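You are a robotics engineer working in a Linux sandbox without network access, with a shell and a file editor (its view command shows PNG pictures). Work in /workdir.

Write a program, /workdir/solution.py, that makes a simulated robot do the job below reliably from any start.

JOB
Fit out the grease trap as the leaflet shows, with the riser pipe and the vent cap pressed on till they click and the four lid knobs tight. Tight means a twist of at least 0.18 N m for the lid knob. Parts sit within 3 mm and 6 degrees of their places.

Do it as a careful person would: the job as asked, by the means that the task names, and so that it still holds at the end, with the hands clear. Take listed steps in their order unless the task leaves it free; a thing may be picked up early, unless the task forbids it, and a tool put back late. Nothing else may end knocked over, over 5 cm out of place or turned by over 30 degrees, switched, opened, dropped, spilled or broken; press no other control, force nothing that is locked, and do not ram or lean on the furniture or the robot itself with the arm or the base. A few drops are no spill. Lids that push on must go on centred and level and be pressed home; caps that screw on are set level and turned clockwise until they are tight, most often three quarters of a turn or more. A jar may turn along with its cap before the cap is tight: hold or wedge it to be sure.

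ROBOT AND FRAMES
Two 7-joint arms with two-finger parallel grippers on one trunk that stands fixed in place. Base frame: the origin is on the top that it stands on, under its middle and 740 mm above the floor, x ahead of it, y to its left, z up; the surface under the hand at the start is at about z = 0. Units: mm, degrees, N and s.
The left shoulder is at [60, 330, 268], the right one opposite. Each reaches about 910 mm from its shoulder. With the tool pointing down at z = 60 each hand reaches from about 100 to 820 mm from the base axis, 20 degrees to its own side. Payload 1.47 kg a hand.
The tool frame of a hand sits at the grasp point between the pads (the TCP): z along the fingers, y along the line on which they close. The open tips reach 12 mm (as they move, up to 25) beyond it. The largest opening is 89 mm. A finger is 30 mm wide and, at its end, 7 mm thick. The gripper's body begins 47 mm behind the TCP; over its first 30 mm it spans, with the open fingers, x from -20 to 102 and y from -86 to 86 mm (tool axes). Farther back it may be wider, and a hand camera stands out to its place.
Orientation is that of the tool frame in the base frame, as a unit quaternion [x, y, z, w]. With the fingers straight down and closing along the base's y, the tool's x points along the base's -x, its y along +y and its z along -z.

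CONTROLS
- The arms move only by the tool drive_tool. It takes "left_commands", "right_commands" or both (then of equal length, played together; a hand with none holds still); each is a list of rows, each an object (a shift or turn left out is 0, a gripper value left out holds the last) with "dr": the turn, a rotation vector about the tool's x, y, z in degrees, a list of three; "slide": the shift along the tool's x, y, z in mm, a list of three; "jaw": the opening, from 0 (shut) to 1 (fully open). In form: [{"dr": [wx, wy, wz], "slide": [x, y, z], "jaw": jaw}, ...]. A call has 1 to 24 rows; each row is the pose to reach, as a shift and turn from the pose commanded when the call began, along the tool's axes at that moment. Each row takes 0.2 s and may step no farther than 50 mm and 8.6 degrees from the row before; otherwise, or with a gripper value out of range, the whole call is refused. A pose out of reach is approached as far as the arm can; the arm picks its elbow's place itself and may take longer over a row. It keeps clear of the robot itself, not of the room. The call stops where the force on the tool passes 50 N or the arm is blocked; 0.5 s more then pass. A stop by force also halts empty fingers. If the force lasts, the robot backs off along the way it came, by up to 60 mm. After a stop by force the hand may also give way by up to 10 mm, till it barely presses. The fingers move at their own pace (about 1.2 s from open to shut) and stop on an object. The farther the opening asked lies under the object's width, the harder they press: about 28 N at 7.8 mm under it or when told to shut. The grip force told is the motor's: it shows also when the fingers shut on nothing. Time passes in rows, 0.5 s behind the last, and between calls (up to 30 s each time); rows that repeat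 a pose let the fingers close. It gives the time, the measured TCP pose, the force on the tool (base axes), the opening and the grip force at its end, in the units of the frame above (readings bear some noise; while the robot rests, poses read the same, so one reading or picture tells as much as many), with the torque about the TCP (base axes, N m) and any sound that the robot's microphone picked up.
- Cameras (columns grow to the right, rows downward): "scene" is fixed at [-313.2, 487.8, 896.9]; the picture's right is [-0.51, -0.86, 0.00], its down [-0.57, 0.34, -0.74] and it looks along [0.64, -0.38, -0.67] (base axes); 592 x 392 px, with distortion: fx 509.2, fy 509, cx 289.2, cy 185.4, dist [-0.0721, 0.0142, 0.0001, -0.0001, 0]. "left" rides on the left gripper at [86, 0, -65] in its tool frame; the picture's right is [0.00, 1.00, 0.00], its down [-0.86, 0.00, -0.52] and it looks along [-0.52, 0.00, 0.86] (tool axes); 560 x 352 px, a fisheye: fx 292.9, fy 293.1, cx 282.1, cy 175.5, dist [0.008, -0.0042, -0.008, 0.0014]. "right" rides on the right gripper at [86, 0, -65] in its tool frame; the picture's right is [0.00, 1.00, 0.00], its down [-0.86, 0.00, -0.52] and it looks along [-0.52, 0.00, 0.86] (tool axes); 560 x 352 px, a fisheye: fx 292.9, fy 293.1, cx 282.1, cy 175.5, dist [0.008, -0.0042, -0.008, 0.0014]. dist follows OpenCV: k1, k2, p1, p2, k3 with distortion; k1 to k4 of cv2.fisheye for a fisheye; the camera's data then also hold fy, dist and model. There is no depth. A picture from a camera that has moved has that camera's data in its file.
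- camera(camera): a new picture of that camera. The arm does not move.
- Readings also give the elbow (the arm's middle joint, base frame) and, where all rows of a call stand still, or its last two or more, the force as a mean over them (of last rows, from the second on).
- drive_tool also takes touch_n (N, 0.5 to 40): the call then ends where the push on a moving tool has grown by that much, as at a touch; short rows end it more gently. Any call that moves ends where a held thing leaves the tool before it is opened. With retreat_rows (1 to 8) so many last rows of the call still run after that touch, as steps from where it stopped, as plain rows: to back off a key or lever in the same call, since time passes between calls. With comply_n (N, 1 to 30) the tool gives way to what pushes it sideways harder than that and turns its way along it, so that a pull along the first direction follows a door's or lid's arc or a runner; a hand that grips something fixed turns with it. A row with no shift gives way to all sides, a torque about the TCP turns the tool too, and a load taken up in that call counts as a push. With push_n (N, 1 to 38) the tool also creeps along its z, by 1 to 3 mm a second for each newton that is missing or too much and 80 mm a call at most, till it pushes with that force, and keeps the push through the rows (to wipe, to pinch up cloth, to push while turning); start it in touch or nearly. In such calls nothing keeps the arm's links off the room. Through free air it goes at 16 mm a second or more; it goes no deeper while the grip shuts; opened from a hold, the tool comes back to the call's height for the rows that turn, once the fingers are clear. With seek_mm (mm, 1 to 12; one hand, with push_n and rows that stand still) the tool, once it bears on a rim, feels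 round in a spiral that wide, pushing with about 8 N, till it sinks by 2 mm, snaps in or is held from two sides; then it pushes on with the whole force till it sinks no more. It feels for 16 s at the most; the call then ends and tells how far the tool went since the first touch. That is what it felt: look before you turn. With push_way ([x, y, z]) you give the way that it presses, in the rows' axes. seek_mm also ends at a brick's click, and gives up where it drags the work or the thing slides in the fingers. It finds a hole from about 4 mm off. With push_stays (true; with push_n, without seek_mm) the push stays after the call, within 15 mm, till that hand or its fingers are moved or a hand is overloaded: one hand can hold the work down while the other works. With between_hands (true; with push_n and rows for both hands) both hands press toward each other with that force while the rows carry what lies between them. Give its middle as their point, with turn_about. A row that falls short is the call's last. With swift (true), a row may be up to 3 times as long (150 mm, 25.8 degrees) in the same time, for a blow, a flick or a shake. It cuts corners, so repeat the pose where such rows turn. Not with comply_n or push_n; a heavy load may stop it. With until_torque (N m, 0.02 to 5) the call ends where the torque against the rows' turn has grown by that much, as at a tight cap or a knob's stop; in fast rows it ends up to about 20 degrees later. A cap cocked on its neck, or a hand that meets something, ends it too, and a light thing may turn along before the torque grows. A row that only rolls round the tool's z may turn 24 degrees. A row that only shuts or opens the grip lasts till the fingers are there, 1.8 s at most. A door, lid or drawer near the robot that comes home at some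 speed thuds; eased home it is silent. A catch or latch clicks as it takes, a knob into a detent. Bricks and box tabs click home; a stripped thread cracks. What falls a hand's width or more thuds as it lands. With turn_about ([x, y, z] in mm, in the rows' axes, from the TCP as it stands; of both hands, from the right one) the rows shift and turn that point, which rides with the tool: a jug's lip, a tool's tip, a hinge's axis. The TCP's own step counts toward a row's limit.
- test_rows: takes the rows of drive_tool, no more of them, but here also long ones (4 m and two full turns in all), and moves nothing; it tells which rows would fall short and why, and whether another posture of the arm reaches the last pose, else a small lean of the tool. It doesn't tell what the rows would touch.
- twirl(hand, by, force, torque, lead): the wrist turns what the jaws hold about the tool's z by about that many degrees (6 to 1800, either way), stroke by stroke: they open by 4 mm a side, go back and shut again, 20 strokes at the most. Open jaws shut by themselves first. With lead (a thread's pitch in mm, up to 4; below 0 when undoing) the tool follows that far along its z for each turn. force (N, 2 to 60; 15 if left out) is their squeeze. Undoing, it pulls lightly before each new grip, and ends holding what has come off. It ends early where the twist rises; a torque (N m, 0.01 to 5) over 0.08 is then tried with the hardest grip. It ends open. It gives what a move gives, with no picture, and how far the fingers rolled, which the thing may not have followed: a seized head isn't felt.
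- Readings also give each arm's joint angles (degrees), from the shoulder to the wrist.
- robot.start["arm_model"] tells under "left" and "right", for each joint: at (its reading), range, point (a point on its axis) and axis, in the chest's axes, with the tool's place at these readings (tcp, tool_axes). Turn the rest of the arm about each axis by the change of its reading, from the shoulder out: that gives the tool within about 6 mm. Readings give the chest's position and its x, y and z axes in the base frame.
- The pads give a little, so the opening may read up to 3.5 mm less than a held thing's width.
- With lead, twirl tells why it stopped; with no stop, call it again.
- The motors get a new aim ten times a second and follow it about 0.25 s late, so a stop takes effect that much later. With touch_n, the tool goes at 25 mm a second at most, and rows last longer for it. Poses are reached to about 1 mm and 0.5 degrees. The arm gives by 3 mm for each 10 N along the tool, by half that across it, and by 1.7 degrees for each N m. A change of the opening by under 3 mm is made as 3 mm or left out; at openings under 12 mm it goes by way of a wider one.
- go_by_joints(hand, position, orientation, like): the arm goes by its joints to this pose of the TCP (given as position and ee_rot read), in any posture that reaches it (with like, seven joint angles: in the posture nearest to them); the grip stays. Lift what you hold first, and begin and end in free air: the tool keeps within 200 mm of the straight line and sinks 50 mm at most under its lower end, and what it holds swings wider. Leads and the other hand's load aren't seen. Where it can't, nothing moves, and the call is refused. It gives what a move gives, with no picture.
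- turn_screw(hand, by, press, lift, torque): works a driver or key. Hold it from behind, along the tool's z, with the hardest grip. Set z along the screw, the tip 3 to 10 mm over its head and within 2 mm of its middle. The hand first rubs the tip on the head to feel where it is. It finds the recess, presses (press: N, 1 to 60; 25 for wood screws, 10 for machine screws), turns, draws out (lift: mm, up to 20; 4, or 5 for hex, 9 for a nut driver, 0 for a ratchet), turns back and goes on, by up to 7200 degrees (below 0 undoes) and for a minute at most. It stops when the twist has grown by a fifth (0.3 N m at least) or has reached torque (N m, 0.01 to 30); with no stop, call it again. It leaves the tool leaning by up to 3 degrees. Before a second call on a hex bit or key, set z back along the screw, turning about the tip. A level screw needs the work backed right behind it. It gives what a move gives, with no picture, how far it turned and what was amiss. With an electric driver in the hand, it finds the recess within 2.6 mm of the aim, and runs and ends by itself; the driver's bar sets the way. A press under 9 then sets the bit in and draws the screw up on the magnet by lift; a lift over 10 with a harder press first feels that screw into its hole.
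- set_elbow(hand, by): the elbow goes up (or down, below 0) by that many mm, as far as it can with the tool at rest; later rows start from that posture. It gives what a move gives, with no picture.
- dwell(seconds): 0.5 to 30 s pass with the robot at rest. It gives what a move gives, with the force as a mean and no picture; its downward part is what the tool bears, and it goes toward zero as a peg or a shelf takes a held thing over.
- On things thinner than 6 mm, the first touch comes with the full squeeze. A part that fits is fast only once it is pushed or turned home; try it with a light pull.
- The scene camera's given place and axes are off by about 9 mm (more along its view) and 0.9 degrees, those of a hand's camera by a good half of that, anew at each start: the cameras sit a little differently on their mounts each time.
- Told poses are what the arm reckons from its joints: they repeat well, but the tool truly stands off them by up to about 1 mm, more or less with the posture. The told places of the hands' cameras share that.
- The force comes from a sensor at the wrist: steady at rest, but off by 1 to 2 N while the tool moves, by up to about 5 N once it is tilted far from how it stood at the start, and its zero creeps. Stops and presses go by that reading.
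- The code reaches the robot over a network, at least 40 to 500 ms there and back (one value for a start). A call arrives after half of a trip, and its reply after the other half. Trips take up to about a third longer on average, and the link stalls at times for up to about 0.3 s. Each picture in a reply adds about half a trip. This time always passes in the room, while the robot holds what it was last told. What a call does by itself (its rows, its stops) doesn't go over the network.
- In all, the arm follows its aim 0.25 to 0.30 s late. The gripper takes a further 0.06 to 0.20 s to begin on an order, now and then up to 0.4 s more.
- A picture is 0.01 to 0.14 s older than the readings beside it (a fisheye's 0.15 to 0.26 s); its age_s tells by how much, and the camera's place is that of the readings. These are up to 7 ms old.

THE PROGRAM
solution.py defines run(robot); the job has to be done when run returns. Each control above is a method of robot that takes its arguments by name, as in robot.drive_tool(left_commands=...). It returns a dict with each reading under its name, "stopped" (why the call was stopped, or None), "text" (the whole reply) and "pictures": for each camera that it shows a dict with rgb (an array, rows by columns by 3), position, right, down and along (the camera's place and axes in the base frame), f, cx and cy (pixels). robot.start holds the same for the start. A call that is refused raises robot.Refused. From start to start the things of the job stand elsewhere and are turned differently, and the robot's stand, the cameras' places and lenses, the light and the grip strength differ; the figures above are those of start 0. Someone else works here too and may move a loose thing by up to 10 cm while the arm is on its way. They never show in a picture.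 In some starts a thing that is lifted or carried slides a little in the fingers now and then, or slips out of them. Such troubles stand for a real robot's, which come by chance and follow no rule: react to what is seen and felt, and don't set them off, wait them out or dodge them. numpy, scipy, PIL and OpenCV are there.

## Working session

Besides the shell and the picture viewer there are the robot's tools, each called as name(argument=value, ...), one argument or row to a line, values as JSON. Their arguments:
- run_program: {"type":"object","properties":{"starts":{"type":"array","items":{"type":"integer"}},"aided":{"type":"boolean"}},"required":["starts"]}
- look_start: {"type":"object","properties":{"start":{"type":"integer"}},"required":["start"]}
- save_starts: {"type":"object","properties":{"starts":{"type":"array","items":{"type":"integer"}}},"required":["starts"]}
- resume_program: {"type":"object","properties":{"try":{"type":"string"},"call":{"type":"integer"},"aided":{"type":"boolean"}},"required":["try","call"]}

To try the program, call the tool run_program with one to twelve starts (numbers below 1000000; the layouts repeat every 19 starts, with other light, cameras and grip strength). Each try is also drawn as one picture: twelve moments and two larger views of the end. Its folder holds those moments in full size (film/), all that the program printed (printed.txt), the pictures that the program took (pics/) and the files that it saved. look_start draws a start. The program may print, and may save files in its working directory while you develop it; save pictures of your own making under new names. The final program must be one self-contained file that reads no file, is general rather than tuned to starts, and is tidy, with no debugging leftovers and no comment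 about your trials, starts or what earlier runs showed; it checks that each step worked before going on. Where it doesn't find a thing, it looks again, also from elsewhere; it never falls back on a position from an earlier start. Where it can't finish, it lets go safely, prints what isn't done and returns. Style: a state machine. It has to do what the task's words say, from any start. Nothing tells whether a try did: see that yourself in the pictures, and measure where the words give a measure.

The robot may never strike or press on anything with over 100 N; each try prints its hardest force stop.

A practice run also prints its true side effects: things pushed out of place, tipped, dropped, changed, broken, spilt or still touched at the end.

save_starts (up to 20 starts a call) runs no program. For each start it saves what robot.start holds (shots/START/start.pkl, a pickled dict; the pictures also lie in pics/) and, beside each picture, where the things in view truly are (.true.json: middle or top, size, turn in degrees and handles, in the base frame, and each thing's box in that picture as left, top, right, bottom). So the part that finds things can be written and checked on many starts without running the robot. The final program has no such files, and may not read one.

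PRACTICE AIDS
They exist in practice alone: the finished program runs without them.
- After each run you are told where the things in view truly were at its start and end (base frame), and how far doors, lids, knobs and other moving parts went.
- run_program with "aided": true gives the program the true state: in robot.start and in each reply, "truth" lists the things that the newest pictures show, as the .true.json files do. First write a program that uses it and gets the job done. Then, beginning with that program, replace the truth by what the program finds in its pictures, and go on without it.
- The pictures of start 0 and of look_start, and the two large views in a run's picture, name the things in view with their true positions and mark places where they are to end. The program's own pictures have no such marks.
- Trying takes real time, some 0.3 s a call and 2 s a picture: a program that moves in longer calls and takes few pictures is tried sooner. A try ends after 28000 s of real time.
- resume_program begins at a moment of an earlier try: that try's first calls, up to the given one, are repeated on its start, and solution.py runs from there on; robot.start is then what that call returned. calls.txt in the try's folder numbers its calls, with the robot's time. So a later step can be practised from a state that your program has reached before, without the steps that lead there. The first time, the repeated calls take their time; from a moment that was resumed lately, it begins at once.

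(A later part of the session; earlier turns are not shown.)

```bash
cd /workdir && cat src/m_job.py
```

```text
# ---------------------------------------------------------------------------
# The job, as a state machine
# ---------------------------------------------------------------------------

ORDER = ("riser", "inlet baffle", "outlet baffle", "basket", "lid", "knob", "cap")
TOUCH = 4.0                         # N
SNUG, FIRM = 0.3, 0.42              # N m; well over the twist asked for, since the wrist's reading is jumpy
MOST_SETBACKS, MOST_PLANS = 10, 16  # for one part


class State(Enum):
    SURVEY = auto()
    CHOOSE = auto()
    LOCATE = auto()
    PLAN = auto()
    DRAG = auto()
    PICK = auto()
    SET_DOWN = auto()
    INSERT = auto()
    PRESS = auto()
    SCREW = auto()
    VERIFY = auto()
    RECOVER = auto()
    FINISH = auto()
    END = auto()


class Job:
    """Each state is a method of the same name that gives the next state."""

    def __init__(self, robot):
        self.robot = robot
        self.scene = Scene()
        self.hands = [Hand(robot, name) for name in HANDS]
        self.planner = Planner(self.scene, self.hands)
        self.mover = Mover(self.planner)
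        self.eyes = Eyes(self.mover)
        self.state = State.SURVEY
        self.thing = None           # the part at work
        self.transfer = self.nudge = None
        self.setbacks = self.plans = 0
        self.doubts = 0             # how often it was seen to sit wrong since it was put in
        self.tank_moved = False
        self.clicks = 0             # how many had been heard when it was picked up

    @property
    def clicked(self):
        return sum(hand.clicks for hand in self.hands) > self.clicks

    def run(self):
        while self.state is not State.END:
            trace('state', self)
            try:
                self.state = getattr(self, self.state.name.lower())()
            except (Setback, self.robot.Refused) as why:
                print(f"Setback in {self.state.name}: {why}")
                self.setbacks += 1
                self.tank_moved |= isinstance(why, TankMoved)
                self.state = State.RECOVER if self.setbacks <= MOST_SETBACKS else State.FINISH

    def survey(self):
        self.eyes.take_stock()
        for thing in self.scene.things:
            if thing.pose is None and thing.name != "knob":
                self.eyes.search(thing)
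        return State.CHOOSE

    def choose(self):
        self.setbacks = self.plans = 0
        self.planner.refused.clear()
        to_do = [thing for name in ORDER for thing in self.scene.named(name) if not thing.done]
        if not to_do:
            return State.FINISH
        self.thing = min((thing for thing in to_do if thing.name == to_do[0].name), key=lambda thing: thing.pose is None)
        return State.LOCATE

    def locate(self):
        thing, tank = self.thing, self.scene.tank
        if thing.name == "lid" or tank.pose is None:
            self.find(tank)
        self.find(thing)
        if thing.name == "riser":
            seat, = thing.part.seats
            off = thing.centre - apply(tank.pose @ seat, thing.model.middle)
            if np.linalg.norm(off[:2]) < 5 and abs(off[2]) < thing.part.slack + 3:
                thing.seat = seat
                return State.PRESS
        return State.PLAN

    def find(self, thing):
        if not (thing.pose is not None and self.eyes.inspect(thing)) and not self.eyes.search(thing):
            self.setbacks += 2
            raise Setback(f"the {thing.name} is nowhere to be seen")

    def plan(self):
        self.plans += 1
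        if self.plans > MOST_PLANS:
            return State.FINISH
        thing, planner = self.thing, self.planner
        self.transfer = planner.next_transfer(thing) or self.make_room(planner.next_transfer)
        if self.transfer is None and (tilt(thing.pose) > 10 or thing.centre[2] > RIM):
            self.nudge = planner.nudge(thing)
            if self.nudge:
                return State.DRAG
            self.transfer = self.make_room(planner.nudge)
        if self.transfer is None:
            planner.refused.clear()
            raise Setback(f"no hand can take the {thing.name} as it lies")
        trace('plan', self.transfer)
        return State.PICK

    def make_room(self, plan_for):
        """A transfer that takes a loose part out of the way of the one at work, or None."""
        other = self.planner.in_the_way(self.thing, plan_for)
        if other is None:
            return None
        if not self.eyes.inspect(other):
            other.pose = None
            raise Setback(f"the {other.name} is no longer where it was")
        return self.planner.aside(other, away_from=self.thing)

    def drag(self):
        """Draws a fallen part out of a corner in which no grip can be had."""
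        thing, (hand, reach, way) = self.thing, self.nudge
        trace('drag', hand, (reach.tool[:3, 3], round(180 - tilt(reach.tool)), way))
        self.mover.go(hand, reach.above, reach.posture)
        hand.open_to(0)
        self.lower(hand, raised(reach.tool, 15))
        hand.move(raised(reach.tool, -40), 5, touch_n=TOUCH)
        if hand.stopped:
            hand.push_down(8, 3)
            hand.push_down(8, 15, way)
        trace('dragged', hand, (hand.tool[:3, 3], hand.force, hand.stopped))
        thing.pose, thing.lost = pose(way) @ thing.pose, True
        self.withdraw(hand)
        return State.LOCATE

    def pick(self):
        thing, hand, grip, reach = self.transfer.thing, self.transfer.hand, self.transfer.grip, self.transfer.pick
        self.planner.refused.append((hand, reach.above))
        self.mover.go(hand, reach.above, reach.posture)
        hand.open_to(reach.opening)
        top = apply(thing.pose, thing.model.skin)[:, 2].max()
        hover = max(15, top + 18 - apply(backed(reach.tool), (0, 0, tip_depth(reach.opening)))[2])
        self.lower(hand, raised(backed(reach.tool), hover))
        view = hand.look()
        stands = tilt(thing.pose) < 5 and thing.name in ROUND_PARTS
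        T = self.eyes.refit(thing, [view], SLIDE if stands else 3 * SLIGHTLY)
        if T is None:
            raise Setback(f"the {thing.name} is no longer where it was")
        tool = T @ inv(thing.pose) @ reach.tool
        self.eyes.note(thing, T, [view])
        if distance(thing, thing.pose, reach.tool @ inv(grip.tool)) > 7:
            raise Setback(f"the {thing.name} lies otherwise than planned for")
        hand.move(raised(backed(tool), hover))
        for goal in (backed(tool), tool):
            if not hand.is_at(goal) and not hand.move(goal, 10, touch_n=TOUCH) and not hand.is_at(goal):
                self.withdraw(hand)
                raise Setback(f"the hand met something above the {thing.name}")
        hand.open_to(0)
        trace('gripped', hand, hand.opening)
        if abs(hand.opening - grip.width) > 4.5:
            hand.open_to(reach.opening)
            self.withdraw(hand)
            raise Setback(f"the fingers did not get the {thing.name} properly")
        hand.load, hand.load_pose = thing, inv(grip.tool)
        thing.seat, self.clicks = None, sum(hand.clicks for hand in self.hands)
        way = self.planner.way_out(hand)
        steps = [10 * UP, way, 20 * UP] if way.any() else [30 * UP]
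        if not all(hand.move(pose(step) @ hand.aim, 8, touch_n=18) for step in steps):
            self.check_load(hand)
            hand.move(tool, 10, touch_n=TOUCH)
            self.let_go(hand, reach.opening)
            raise Setback(f"the {thing.name} does not come up freely")
        self.planner.refused.pop()
        self.lift(hand)
        return State.SET_DOWN if self.transfer.seat is None else State.INSERT

    def lift(self, hand):
        try:
            hand.rise()
        finally:
            self.check_load(hand)

    def lower(self, hand, goal):
        """Goes down to a pose in free air, ready to stop at a touch."""
        if not hand.move(goal, 20, touch_n=TOUCH + 2):
            self.check_load(hand)
            raise Setback(f"the {hand.name} hand was stopped on its way down: {hand.stopped}")

    def check_load(self, hand):
        """Notes the loss of a thing that has slipped out of the fingers."""
        if hand.load and hand.opening < self.transfer.grip.width - 6:
            thing, below = hand.load, hand.tool @ hand.load_pose
            thing.pose, thing.certainty, thing.lost = raised(below, -below[2, 3]), 0.0, True
            hand.load = None
            raise Setback(f"the {thing.name} slipped out of the fingers")

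    def look_at_load(self, hand):
        view = hand.look()
        self.check_load(hand)
        self.eyes.refit_load(hand, view)
        return View(view.camera, view.rgb, view.tool, view.opening, hand.load_solids)

    def let_go(self, hand, opening):
        hand.load.pose, hand.load = hand.tool @ hand.load_pose, None
        hand.open_to(opening)
        self.withdraw(hand)

    @staticmethod
    def withdraw(hand):
        if not hand.is_at(backed(hand.aim)):
            hand.move(backed(hand.aim), 10)
        hand.move(raised(hand.aim, 30), 10)
        hand.rise()

    def set_down(self):
        hand, reach = self.transfer.hand, self.transfer.place
        self.mover.go(hand, reach.above, reach.posture)
        self.look_at_load(hand)
        tool = self.transfer.goal @ inv(hand.load_pose)
        self.lower(hand, raised(tool, 25))
        hand.move(raised(tool, -5), 2, touch_n=2.5)
        self.check_load(hand)
        trace('set down', hand, (hand.tool[2, 3] - tool[2, 3]).round(1))
        self.let_go(hand, reach.opening + 4)
        return State.LOCATE

    def insert(self):
        thing, hand, reach = self.thing, self.transfer.hand, self.transfer.place
        tank, slack, entry = self.scene.tank, thing.part.slack, thing.part.entry - self.transfer.release
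        seat = raised(self.transfer.seat, self.transfer.release)
        seat = seat @ turn(z=bearing(inv(tank.pose @ seat) @ self.transfer.goal))

        def aim():
            """The tool's pose with the load in its seat, as a fresh look gives it."""
            view = self.look_at_load(hand)
            if thing.name != "lid":
                self.eyes.refit_tank([view])
            return tank.pose @ seat @ inv(hand.load_pose)

        def short():
            return hand.tool[2, 3] - tool[2, 3]

        def feel_down():
            hand.move(raised(tool, -3), 5, touch_n=TOUCH)
            self.check_load(hand)
            trace('inserted', hand, (short().round(1), hand.force))

        self.mover.go(hand, reach.above, reach.posture)
        tool = aim()
        hand.move(raised(tool, max(short(), entry + 12)))
        self.lower(hand, raised(tool, entry + 12))
        tool = aim()
        hand.move(raised(tool, entry + 5), 5, touch_n=TOUCH)
        feel_down()
        if short() > slack:
            tool = aim()
        if short() > max(slack, entry - 4):
            hand.move(raised(hand.aim, 5), 5)
            hand.move(raised(tool, entry + 4), 5, touch_n=TOUCH)
            feel_down()
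        if short() > max(slack, entry - 4):
            hand.push_down(8, 3, seek_mm=4)
            trace('sought', hand, (short().round(1), hand.force))
        for _ in range(2):
            if slack < short() < entry - 2:
                hand.push_down(10, 15, comply_n=3)
                trace('eased', hand, (short().round(1), hand.force))
        self.check_load(hand)
        if short() > slack:
            thing.certainty = 0.0
            raise Setback(f"the {thing.name} did not go in")
        if thing.name == "riser":
            hand.push_down(12)
            trace('pushed', hand, short().round(1))
        thing.seat, self.doubts = self.transfer.seat, 0
        self.let_go(hand, reach.opening)
        return self.after_seating()

    def after_seating(self):
        return {"riser": State.PRESS, "cap": State.PRESS, "knob": State.SCREW}.get(self.thing.name, State.VERIFY)

    def come_down_on(self, thing, height, openings):
        """Brings a hand to hover over a seated part; gives the hand and the pose with the tips at that height on it."""
        tank = self.scene.tank
        thing.pose = tank.pose @ thing.seat
        hand, reach = self.planner.from_above(thing, (0, 0, height), openings)
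        if hand is None:
            raise Setback(f"no hand can get at the {thing.name} from above")
        self.mover.go(hand, reach.above, reach.posture)
        hand.open_to(openings[0])
        self.lower(hand, raised(reach.tool, 2 * thing.model.middle[2] - height + thing.part.slack + 14))
        view = hand.look()
        self.eyes.refit_tank([view])
        seated = thing.pose
        fits = []
        for rise in np.arange(0, thing.part.slack + 1, 4):
            thing.pose = raised(seated, rise)
            fits.append(self.eyes.refit(thing, [view], (2, 2, 5, 0, 0, 0)))
        thing.pose = seated
        if all(T is None or np.linalg.norm(T[:2, 3] - seated[:2, 3]) > 5 for T in fits):
            thing.seat = None
            raise Setback(f"the {thing.name} is not in its place")
        tool = pose(apply(seated, (0, 0, height + tip_depth(openings[1]))), reach.tool[:3, :3])
        hand.move(raised(tool, hand.aim[2, 3] - tool[2, 3]))
        return hand, tool

    def press(self):
        thing = self.thing
        opening = 25 if thing.name == "riser" else 0
        hand, tool = self.come_down_on(thing, 2 * thing.model.middle[2], (opening, opening))
        hand.move(raised(tool, -4), 5, touch_n=TOUCH)
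        trace('press touch', hand, (hand.tool[2, 3] - tool[2, 3]).round(1))
        for force in (14, 24, 32, 38, 42, 46):
            if force <= 38:
                hand.push_down(force, 6)
            else:
                hand.drive([{"slide": [0, 0, 1.2]}] * 4)
            trace('press', hand, (force, (hand.tool[2, 3] - tool[2, 3]).round(1), self.clicked, hand.force, hand.opening))
            if self.clicked or hand.stopped:
                break
        hand.move(raised(hand.tool, 25), 5)
        hand.rise()
        if not self.clicked:
            raise Setback(f"the {thing.name} did not click")
        return State.VERIFY

    def screw(self):
        thing = self.thing
        hand, tool = self.come_down_on(thing, 7, (44, 27))
        for _ in range(6):
            self.lower(hand, raised(hand.aim, tool[2, 3] + 3 - hand.aim[2, 3]))
            tight = hand.twirl(by=1800, force=20, torque=SNUG, lead=1.0)
            if hand.stopped:
                break
        trace('twirl', hand, (tight, (hand.tool[2, 3] - tool[2, 3]).round(1), hand.joints[6]))
        if tight:
            holds = [hand.twirl(by=45, force=20, torque=FIRM) for _ in range(2)]
            trace('twirl', hand, holds)
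            tight = holds[-1] or hand.twirl(by=30, force=20, torque=SNUG)
        trace('twist', hand)
        hand.open_to(44)
        self.withdraw(hand)
        if not tight:
            self.planner.refused.append((hand, hand.arrival))
            raise Setback("the knob is not tight")
        return State.VERIFY

    def verify(self):
        thing, tank = self.thing, self.scene.tank
        self.scene.put(tank, tank.pose)
        views = self.eyes.look_at(thing, 2 + bool(self.doubts))
        if thing.name != "lid":
            self.eyes.refit_tank(views)
        T = self.eyes.refit(thing, views, FREE)
        if T is None or not self.sits_right(T, views):
            self.doubts += 1
            if self.doubts > 1 and thing.name not in ROUND_PARTS:
                thing.seat, thing.certainty = None, 0.0
            raise Setback(f"the {thing.name} is not seen to sit right")
        thing.done = True
        if thing.name == "lid":
            self.scene.close_tank()
        return State.CHOOSE

    def sits_right(self, T, views):
        model = self.thing.model
        off = apply(T, model.middle) - self.thing.centre
        trace('verify', self.thing, (off, round(tilt(T), 1), round(mark_evidence(model, T, views, ()), 1)))
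        return np.linalg.norm(off[:2]) < 5 and abs(off[2]) < 2.8 and tilt(T) < 7 and mark_evidence(model, T, views, ()) > -1

    def recover(self):
        for hand in self.hands:
            self.lift(hand)
        if self.thing is None:
            return State.SURVEY
        if self.tank_moved:
            self.find(self.scene.tank)
            self.tank_moved = False
        if any(hand.load for hand in self.hands):
            to_seat = self.transfer.thing is self.thing and self.setbacks % 3 != 0
            self.transfer = self.planner.onward(self.transfer, to_seat) or self.transfer
            trace('plan', self.transfer)
            return State.SET_DOWN if self.transfer.seat is None else State.INSERT
        return State.LOCATE if self.thing.seat is None else self.after_seating()

    def finish(self):
        for hand, step in itertools.product(self.hands, (self.put_aside, self.put_straight_down, self.mover.park)):
            try:
                step(hand)
            except (Setback, self.robot.Refused) as why:
                print(f"Setback in {self.state.name}: {why}")
        undone = [thing.name for name in ORDER for thing in self.scene.named(name) if not thing.done]
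        print("Not done: " + ", ".join(undone) if undone else "The grease trap is fitted out.")
        return State.END

    def put_aside(self, hand):
        plan = hand.load and self.planner.onward(self.transfer, to_seat=False)
        if plan:
            self.transfer = plan
            self.set_down()

    def put_straight_down(self, hand):
        if hand.load:
            hand.move(raised(hand.aim, -lowest(hand.aim, hand.skin(16))), 15, touch_n=TOUCH)
            self.let_go(hand, hand.opening + 12)
```

```bash
cd /workdir && cat src/j_plan.py src/k_move.py
```

```text
# ---------------------------------------------------------------------------
# Planning: grips, vantage points and routes that keep clear
# ---------------------------------------------------------------------------

CRUISE = (185.0, 160.0, 142.0)      # heights at which the hand's or its load's lowest point travels
LINK_RADIUS = 56.0
LEAST_GAP = 2.5
MOST_STRAIN = 6.5
PICK_MARGINS, PLACE_MARGINS = (19, 9), (11, 7)      # how much wider than a part the fingers open, the best choice first
# The room that the robot keeps free around its own stand.
KEPT_FREE = [cylinder(64, (0, 230), 60, y) for y in (-330, 330)] + [cylinder(63, (0, 100)), box((-115, 90), 45, (65, 125))]


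@lru_cache(maxsize=None)
def gripper_skin(opening, step):
    return skin(fingers(opening) + PALM, step)


def hand_skin(opening, step, load=None):
    """Points on the gripper and on its load, a pair of a model and its pose in the tool's frame."""
    points = gripper_skin(round(opening), step)
    return points if load is None else np.vstack([points, apply(load[1], load[0].skin)])


def lowest(tool, points):
    return (points @ tool[2, :3]).min() + tool[2, 3]


def backed(tool):
    """Where the fingers come straight down to; unless they close level, they go on from there along their length."""
    return tool @ shift(z=-28 * (abs(tool[2, 1]) > 0.07))


def forearm(joint_points):
    """Points along the arm from the elbow to the flange."""
    elbow, wrist, flange = (joint_points[..., k, :] for k in (3, 4, 6))
    return np.concatenate([np.linspace(elbow, wrist, 7), np.linspace(wrist, flange, 4)])


@dataclass
class Reach:
    """A tool pose near the work, with the pose straight above it at which the hand arrives."""
    tool: np.ndarray
    above: np.ndarray
    posture: np.ndarray
    opening: float
    cost: float


@dataclass
class Transfer:
    thing: Thing
    hand: "Hand"
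    grip: Grip
    pick: Reach
    place: Reach
    seat: np.ndarray = None         # None where the part is only set down, to be taken anew
    release: float = 0.0

    @property
    def goal(self):
        return self.place.tool @ inv(self.grip.tool)

    @property
    def cost(self):
        return self.grip.cost + self.pick.cost + self.place.cost + 0.5 * self.hand.parked


class Planner:
    def __init__(self, scene, hands):
        self.scene, self.hands = scene, hands
        self.refused = []           # pairs of a hand and a pose that it would not go to

    def obstacles(self, hand, without=(), idle_parked=True):
        other, = (other for other in self.hands if other is not hand)
        q = REST if idle_parked else other.joints
        tool, points, _ = (values[0] for values in other.arm.forward(q))
        links = [rod(points[a], points[b], LINK_RADIUS + 12) for a, b in ((0, 3), (3, 4))]
        links += [rod(points[4], apply(tool, (0, 0, 25)), 110), cylinder(LINK_RADIUS + 12, (170, 420), *points[0, :2])]
        return self.scene.obstacles(without) + KEPT_FREE + links

    def was_refused(self, hand, T):
        near = [other for who, other in self.refused if who is hand and np.linalg.norm(T[:3, 3] - other[:3, 3]) < 50]
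        return len(near) > 2 or any(np.linalg.norm(rotvec(inv(T) @ other)) < 35 for other in near)

    def posture(self, hand, q, poses, obstacles):
        """The posture in which the arm ends when it goes from q through the poses, and the strain on the way."""
        path = [q]
        for T in poses:
            (q,), (reached,) = hand.arm.solve(T, q)
            if not reached or not hand.arm.allowed(q):
                return None, np.inf
            path.append(q)
        links = forearm(hand.arm.forward(np.array(path))[1])
        if min(clearance(links, obstacles, 99), links[..., 2].min()) < LINK_RADIUS + 8:
            return None, np.inf
        return q, max(hand.arm.strain(step) for step in path)

    def gap(self, tool, openings, obstacles):
        """The gripper's least distance from the obstacles on its way straight down to tool."""
        points = apply(tool, np.vstack([hand_skin(opening, 8) for opening in openings]))
        is_tip = (points - tool[:3, 3]) @ tool[:3, 2] > -20
        tips, body = (min(part[:, 2].min(), clearance(part, self.scene.boards, 30)) for part in (points[is_tip], points[~is_tip]))
        gap = min(clearance(points, obstacles, 20), 3 * tips - 1.5, body - 4)
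        if gap > 0:
            coarse = apply(tool, hand_skin(openings[0], 16))
            ways = np.unique([np.zeros(3), (backed(tool) - tool)[:3, 3]], axis=0)
            gap = clearance(np.array([coarse + way + z * UP for way in ways for z in (25, 55, 95, 140)]), obstacles, gap)
        return gap

    def best_reach(self, hand, tools, openings, obstacles, load=None):
        """The easiest of the tool poses to come straight down to, or None.

        openings lists the choices, the best first, as pairs of the opening on the way and the one that holds."""
        options = []
        for tool in tools:
            wrist = apply(tool, (0, 0, -246)) - hand.arm.shoulder
            if tool[2, 2] > 0.1 or np.linalg.norm(wrist) > 730:
                continue
            for rank, choice in enumerate(openings):
                gap = self.gap(tool, choice, obstacles)
                if gap > LEAST_GAP:
                    twisted = abs(wrap(bearing(tool) - heading(wrist)))
                    x, y, _ = apply(tool, NOMINAL_MOUNT[:3, 3])
                    crowded = ramp(np.hypot(x - hand.arm.shoulder[0], abs(y) - abs(hand.arm.shoulder[1])), 220, 140)
                    options.append((2 * rank + 14 / gap + 8 * abs(tool[2, 1]) + 3 * crowded, twisted / 200, tool, choice))
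                    break
        found = []
        for cost, twisted, tool, choice in sorted(options, key=lambda option: option[0] + option[1]):
            if len(found) > 5 or any(reach.cost < cost + twisted + 0.3 for reach in found):
                break
            bottom = lowest(tool, hand_skin(choice[1], 16, load))
            heights = [raised(tool, max(cruise - bottom, 45)) for cruise in CRUISE]
            for low in hand.arm.postures(tool)[:3]:
                for level, above in enumerate(heights):
                    posture, strain = self.posture(hand, low, [above], obstacles)
                    if strain < MOST_STRAIN and not self.was_refused(hand, above):
                        found.append(Reach(tool, above, posture, choice[0], cost + twisted + strain + level))
                        break
        return min(found, key=lambda reach: reach.cost, default=None)

    def hold(self, hand, thing, grip, poses, margins):
        """The best reach that holds the thing by grip at one of the poses, or None."""
        count = thing.part.symmetry
        tools = [levelled(thing, T) @ turn(z=360 * k / count) @ grip.tool for T in poses for k in range(count)]
        tools = [tool for tool in tools if abs(tool[2, 1]) < 0.3 or count != ROUND]
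        return self.best_reach(hand, tools, [(min(grip.width + margin, grip.room), grip.width) for margin in margins],
                               self.obstacles(hand, [thing]), (thing.model, inv(grip.tool)))

    def transfer(self, thing, start, goals, leans=(-180, 180), picks=None):
        """The easiest way for one hand to bring the thing from start to one of the goals, or None."""
        picks = {} if picks is None else picks
        best = None
        for grip in sorted(thing.part.grips, key=lambda grip: grip.cost):
            if best and best.cost < grip.cost + 2.5:
                break
            from_above = any(abs(wrap(tilt(goal) + sign * grip.lean)) <= 95 for goal in goals for sign in (-1, 1))
            if not from_above or not leans[0] <= grip.lean <= leans[1]:
                continue
            for hand in self.hands:
                if (hand, grip) not in picks:
                    picks[hand, grip] = self.hold(hand, thing, grip, [start], PICK_MARGINS)
                place = picks[hand, grip] and self.hold(hand, thing, grip, goals, PLACE_MARGINS)
                if place:
                    option = Transfer(thing, hand, grip, picks[hand, grip], place)
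                    best = option if best is None or option.cost < best.cost else best
        return best

    def to_seat(self, thing, plan_for):
        """The first transfer that plan_for gives for the thing's free seats, with the seat noted, or None."""
        tank, seats = self.scene.tank.pose, self.scene.free_seats(thing)
        for release in thing.part.releases:
            plan = plan_for([tank @ raised(seat, thing.part.slack / 2 + release) for seat in seats])
            if plan:
                seat = min(seats, key=lambda seat: np.linalg.norm((tank @ seat - plan.goal)[:3, 3]))
                return replace(plan, seat=seat, release=release)
        return None

    def onward(self, plan, to_seat):
        """The plan made anew for the load as it now sits in the fingers: to a seat, a free spot, or back."""
        hand, thing = plan.hand, plan.thing
        grip = replace(plan.grip, tool=inv(hand.load_pose))

        def plan_for(goals):
            place = self.hold(hand, thing, grip, goals, PLACE_MARGINS)
            return place and Transfer(thing, hand, grip, plan.pick, place)

        return (to_seat and self.to_seat(thing, plan_for)
                or plan_for([pose(spot) @ rest for spot in self.scene.free_spots(thing, 6) for rest in thing.part.rests[0]])
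                or plan_for([plan.pick.tool @ inv(plan.grip.tool)]))

    def direct(self, thing, start):
        picks = {}
        return self.to_seat(thing, lambda seats: self.transfer(thing, start, seats, thing.part.leans, picks))

    def aside(self, thing, away_from=None):
        """A transfer to a free spot from which the thing can go on, or None."""
        picks, rests = {}, thing.part.rests
        spots = [pose(spot) for spot in self.scene.free_spots(thing)
                 if away_from is None or np.linalg.norm(spot - away_from.centre) > thing.model.radius + 200]
        for attitudes in rests:
            plans = []
            for spot, attitude in itertools.product(spots, attitudes):
                goal = spot @ attitude
                plan = self.transfer(thing, thing.pose, [goal], picks=picks)
                if plan and (away_from or self.direct(thing, goal)
                             or attitudes is not rests[0] and self.transfer(thing, goal, [spot @ rests[0][0]])):
                    plans.append(plan)
                if len(plans) == 3:
                    break
            if plans:
                return min(plans, key=lambda plan: plan.cost)
        return None

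    def next_transfer(self, thing):
        return self.direct(thing, thing.pose) or self.aside(thing)

    def in_the_way(self, thing, plan_for):
        """A loose part that has to go before plan_for finds a plan for the thing, or None."""
        poses = {other: other.pose for other in sorted(self.scene.neighbours(thing), key=lambda other: other.name in SLOT_X)}
        try:
            for other in poses:
                other.pose = None
                if plan_for(thing):
                    return other
            return None
        finally:
            for other, T in poses.items():
                other.pose = T

    def way_out(self, hand):
        """The least shift that brings the load out from under whatever overhangs it."""
        load, solids = apply(hand.aim @ hand.load_pose, hand.load.model.skin), self.scene.solids([hand.load])
        points = apply(hand.aim, hand.skin(12)) + 10 * UP
        for way in np.vstack([np.zeros(3)] + [ring(radius, 0, count=16)[:, :3] for radius in (20, 40, 70)]):
            if not any(solid.hides(load + way + 30 * UP, load[0] + 1e5 * UP, 3 if way.any() else -1.5).any() for solid in solids):
                if not way.any() or clearance(np.array([points + way / 2, points + way]), solids) > 0:
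                    return way
        return np.zeros(3)

    def nudge(self, thing):
        """A hand, a reach that sets its shut fingers on the thing, and a stroke that draws it into the open; or None."""
        small = self.scene.named("knob") + self.scene.named("cap")
        solids, middle = self.scene.obstacles([thing, *small]), thing.model.middle
        body, handle = apply(thing.pose, thing.model.skin), apply(thing.pose, thing.model.paint)
        least = min(clearance(body, solids + self.scene.boards), 0) - 1

        def room(way):
            above = np.array([handle + way + z * UP for z in (20, 60, 100)])
            gaps = [clearance(above, [solid], 150) for solid in solids + KEPT_FREE] + [self.scene.inland(handle + way).min()]
            return -np.sum(np.exp(-np.array(gaps) / 30))

        if thing.part.symmetry == ROUND and abs(thing.pose[2, 2]) < 0.3:
            along, across = unit(thing.pose[:3, 2] * (1, 1, 0)), unit(np.cross(UP, thing.pose[:3, 2]))
            moves = [(slid * along, rolled * across) for slid in (0, -20, 20, -45, 45) for rolled in (0, -12, 12)]
            spots = [(0, 0, z * middle[2]) for z in (0, -0.6, 0.6)]
        else:
            moves = [(slid, np.zeros(3)) for length in (45, 22) for slid in ring(length, 0, count=16)[:, :3]]
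            spots = [(0, y, z * middle[2]) for z in (0, -0.6, 0.6) for y in (0, -40, 40) if abs(y) < thing.model.radius]
        points = apply(thing.pose, middle + spots)
        points[:, 2] = body[:, 2].max() + 1
        moves = [(room(slid + rolled), slid, rolled) for slid, rolled in moves
                 if clearance(np.array([body + (slid + rolled) * share for share in (0.5, 1)]), solids + self.scene.boards) > least]
        for worth, slid, rolled in sorted(moves, key=lambda move: -move[0])[:6]:
            if worth < 0.95 * room(0) + 0.02:
                break
            # A part rolls half as far as the fingers go, and has to stay under the length of their tips.
            stances = ([(heading(rolled) + yaw, 0) for yaw in (0, -20, 20, -40, 40, 180, 160, 200, 140, 220)] if rolled.any()
                       else itertools.product(range(0, 360, 30), (0, -30, 30)))
            tools = [tool_pose(point, yaw, lean) @ shift(x=-13 * np.sign(lean), z=-tip_depth(0))
                     for point, (yaw, lean) in itertools.product(points, stances)]
            for hand in self.hands:
                obstacles, stroke = self.obstacles(hand, [thing]), slid + 2 * rolled
                reach = self.best_reach(hand, tools, [(0, 0)], obstacles + moved(obstacles, pose(-stroke)))
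                if reach:
                    return hand, reach, stroke
        return None

    def from_above(self, thing, point, openings):
        """A hand and a reach that bring the finger tips straight down on a point of a seated thing."""
        tip = apply(thing.pose, point) + tip_depth(openings[1]) * UP
        tools = [tool_pose(tip, bearing(self.scene.tank.pose) + yaw) for yaw in range(0, 360, 15)]
        options = [(hand, self.best_reach(hand, tools, [openings], self.obstacles(hand, [thing]))) for hand in self.hands]
        return min((option for option in options if option[1]), default=(None, None),
                   key=lambda option: option[1].cost + 1.5 * option[0].parked)

    def vantages(self, thing, hands, count, farther=0.0):
        """One of the hands, and poses for it with their postures, that show the thing well from several sides."""
        others, choices = self.scene.solids([thing]), []
        for hand in hands:
            points, obstacles = hand.skin(16), self.obstacles(hand)
            options = []
            for yaw, pitch in itertools.product(range(0, 360, 30), (0, 18, -18)):
                tool = tool_pose((0, 0, 0), yaw, pitch)
                eye = tool @ hand.camera.mount
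                way = eye[:3, :3] @ unit((0, -0.12, 1))
                needed = (CRUISE[-1] + 8 - lowest(tool, points) + eye[2, 3] - thing.centre[2]) / -way[2]
                tool[:3, 3] = thing.centre - way * (max(needed, 130 + 1.1 * thing.model.radius) + farther) - eye[:3, 3]
                if np.linalg.norm(apply(tool, (0, 0, -246)) - hand.arm.shoulder) < 720 and not self.was_refused(hand, tool):
                    view = View(hand.camera, None, tool, hand.opening)
                    worth = view_worth(thing.model, thing.pose, view, others)
                    options.append((worth * (1 if pitch == 0 else 0.8), tool, view.eye[:3, 3]))
            chosen = []
            for worth, tool, eye in sorted(options, key=lambda option: -option[0]):
                if worth == 0 or len(chosen) == count:
                    break
                if all(angle_between(eye - thing.centre, other[3] - thing.centre) > 33 for other in chosen):
                    if clearance(apply(tool, points), obstacles, 30) > 25:
                        chosen += [(worth, tool, q, eye) for q in hand.arm.postures(tool)[:1]
                                   if self.posture(hand, q, [], obstacles)[1] < 2.5]
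            choices.append((sum(option[0] for option in chosen) * (0.8 if hand.parked else 1), hand, chosen))
        _, hand, chosen = max(choices, key=lambda choice: choice[0])
        return hand, [option[1:3] for option in chosen]

    def routes(self, hand, goal):
        """Lists of postures that lead to the posture goal with the arm, the hand and its load clear."""
        obstacles = self.obstacles(hand, [hand.load], idle_parked=False)
        points = hand.skin(24)

        def room(postures):
            tools, joints, _ = hand.arm.forward(postures)
            least = clearance(forearm(joints), obstacles, LINK_RADIUS + 30) - LINK_RADIUS
            for tool in tools:
                least = min(clearance(apply(tool, points), obstacles, least), lowest(tool, points) - CRUISE[-1] + 30)
            return least

        def is_clear(a, b):
            path = np.linspace(a, b, int(np.abs(b - a).max() / 3) + 2)
            return bool(room(path[::5]) > needed and room(path) > needed)

        start = hand.joints
        needed = min(22, room([start]) - 4, room([goal]) - 4)
        if is_clear(start, goal):
            yield [goal]
        vias = hand.arm.waypoints(start, goal)
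        height = hand.arm.forward(vias)[0][:, 2, 3] * bool(hand.load)
        onward, outward = [], []
        for via in vias[np.argsort(np.abs(vias - start).sum(axis=1) + np.abs(vias - goal).sum(axis=1) + height)]:
            if room([via]) > needed:
                reached, leads_on = is_clear(start, via), is_clear(via, goal)
                if reached and leads_on:
                    yield [via, goal]
                outward += [via] * reached
                onward += [via] * leads_on
        back = [hand.trail[:count] for count in range(1, len(hand.trail) + 1)]
        beginnings = [[via] for via in outward[:20]] + [way for way in back if all(map(is_clear, [start, *way], way))]
        for beginning, via in itertools.product(beginnings, onward[:20]):
            if is_clear(beginning[-1], via):
                yield [*beginning, via, goal]


def levelled(thing, T):
    """A round thing's pose, rolled about its axis so that its y is level."""
    if thing.part.symmetry != ROUND or abs(T[2, 2]) > 0.999:
        return T
    y = unit(np.cross(UP, T[:3, 2]))
    return pose(T[:3, 3], np.column_stack([np.cross(y, T[:3, 2]), y, T[:3, 2]]))


class Mover:
    """Takes the hands through free air; only one is out at a time."""

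    def __init__(self, planner):
        self.planner, self.hands = planner, planner.hands

    def go(self, hand, goal, posture):
        for other in self.hands:
            if other is not hand:
                self.park(other)
        hand.parked = False
        self.travel(hand, goal, posture)

    def park(self, hand):
        if not hand.parked:
            self.travel(hand, hand.arm.rest_pose, REST)
            hand.parked = True

    def travel(self, hand, goal, posture):
        """Goes by the joints, and by another route where the robot refuses one."""
        hand.rise()
        for attempt in range(3):
            route = next(itertools.islice(self.planner.routes(hand, posture), attempt, None), None)
            if route and self.follow(hand, route, goal):
                return
        self.planner.refused.append((hand, goal))
        raise Setback(f"there is no clear way for the {hand.name} hand")

    @staticmethod
    def follow(hand, route, goal):
        legs = [q for a, b in zip([hand.joints, *route], route) for q in hand.arm.legs(a, b)]
        for q in legs:
            try:
                hand.swing(goal if q is legs[-1] else hand.arm.forward(q)[0][0], q)
            except hand.robot.Refused:
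                trace('refused', hand, (hand.joints.round(), np.round(q)))
                return False
            if hand.stopped:
                raise Setback(f"the {hand.name} hand was stopped on its way: {hand.stopped}")
        return True
```

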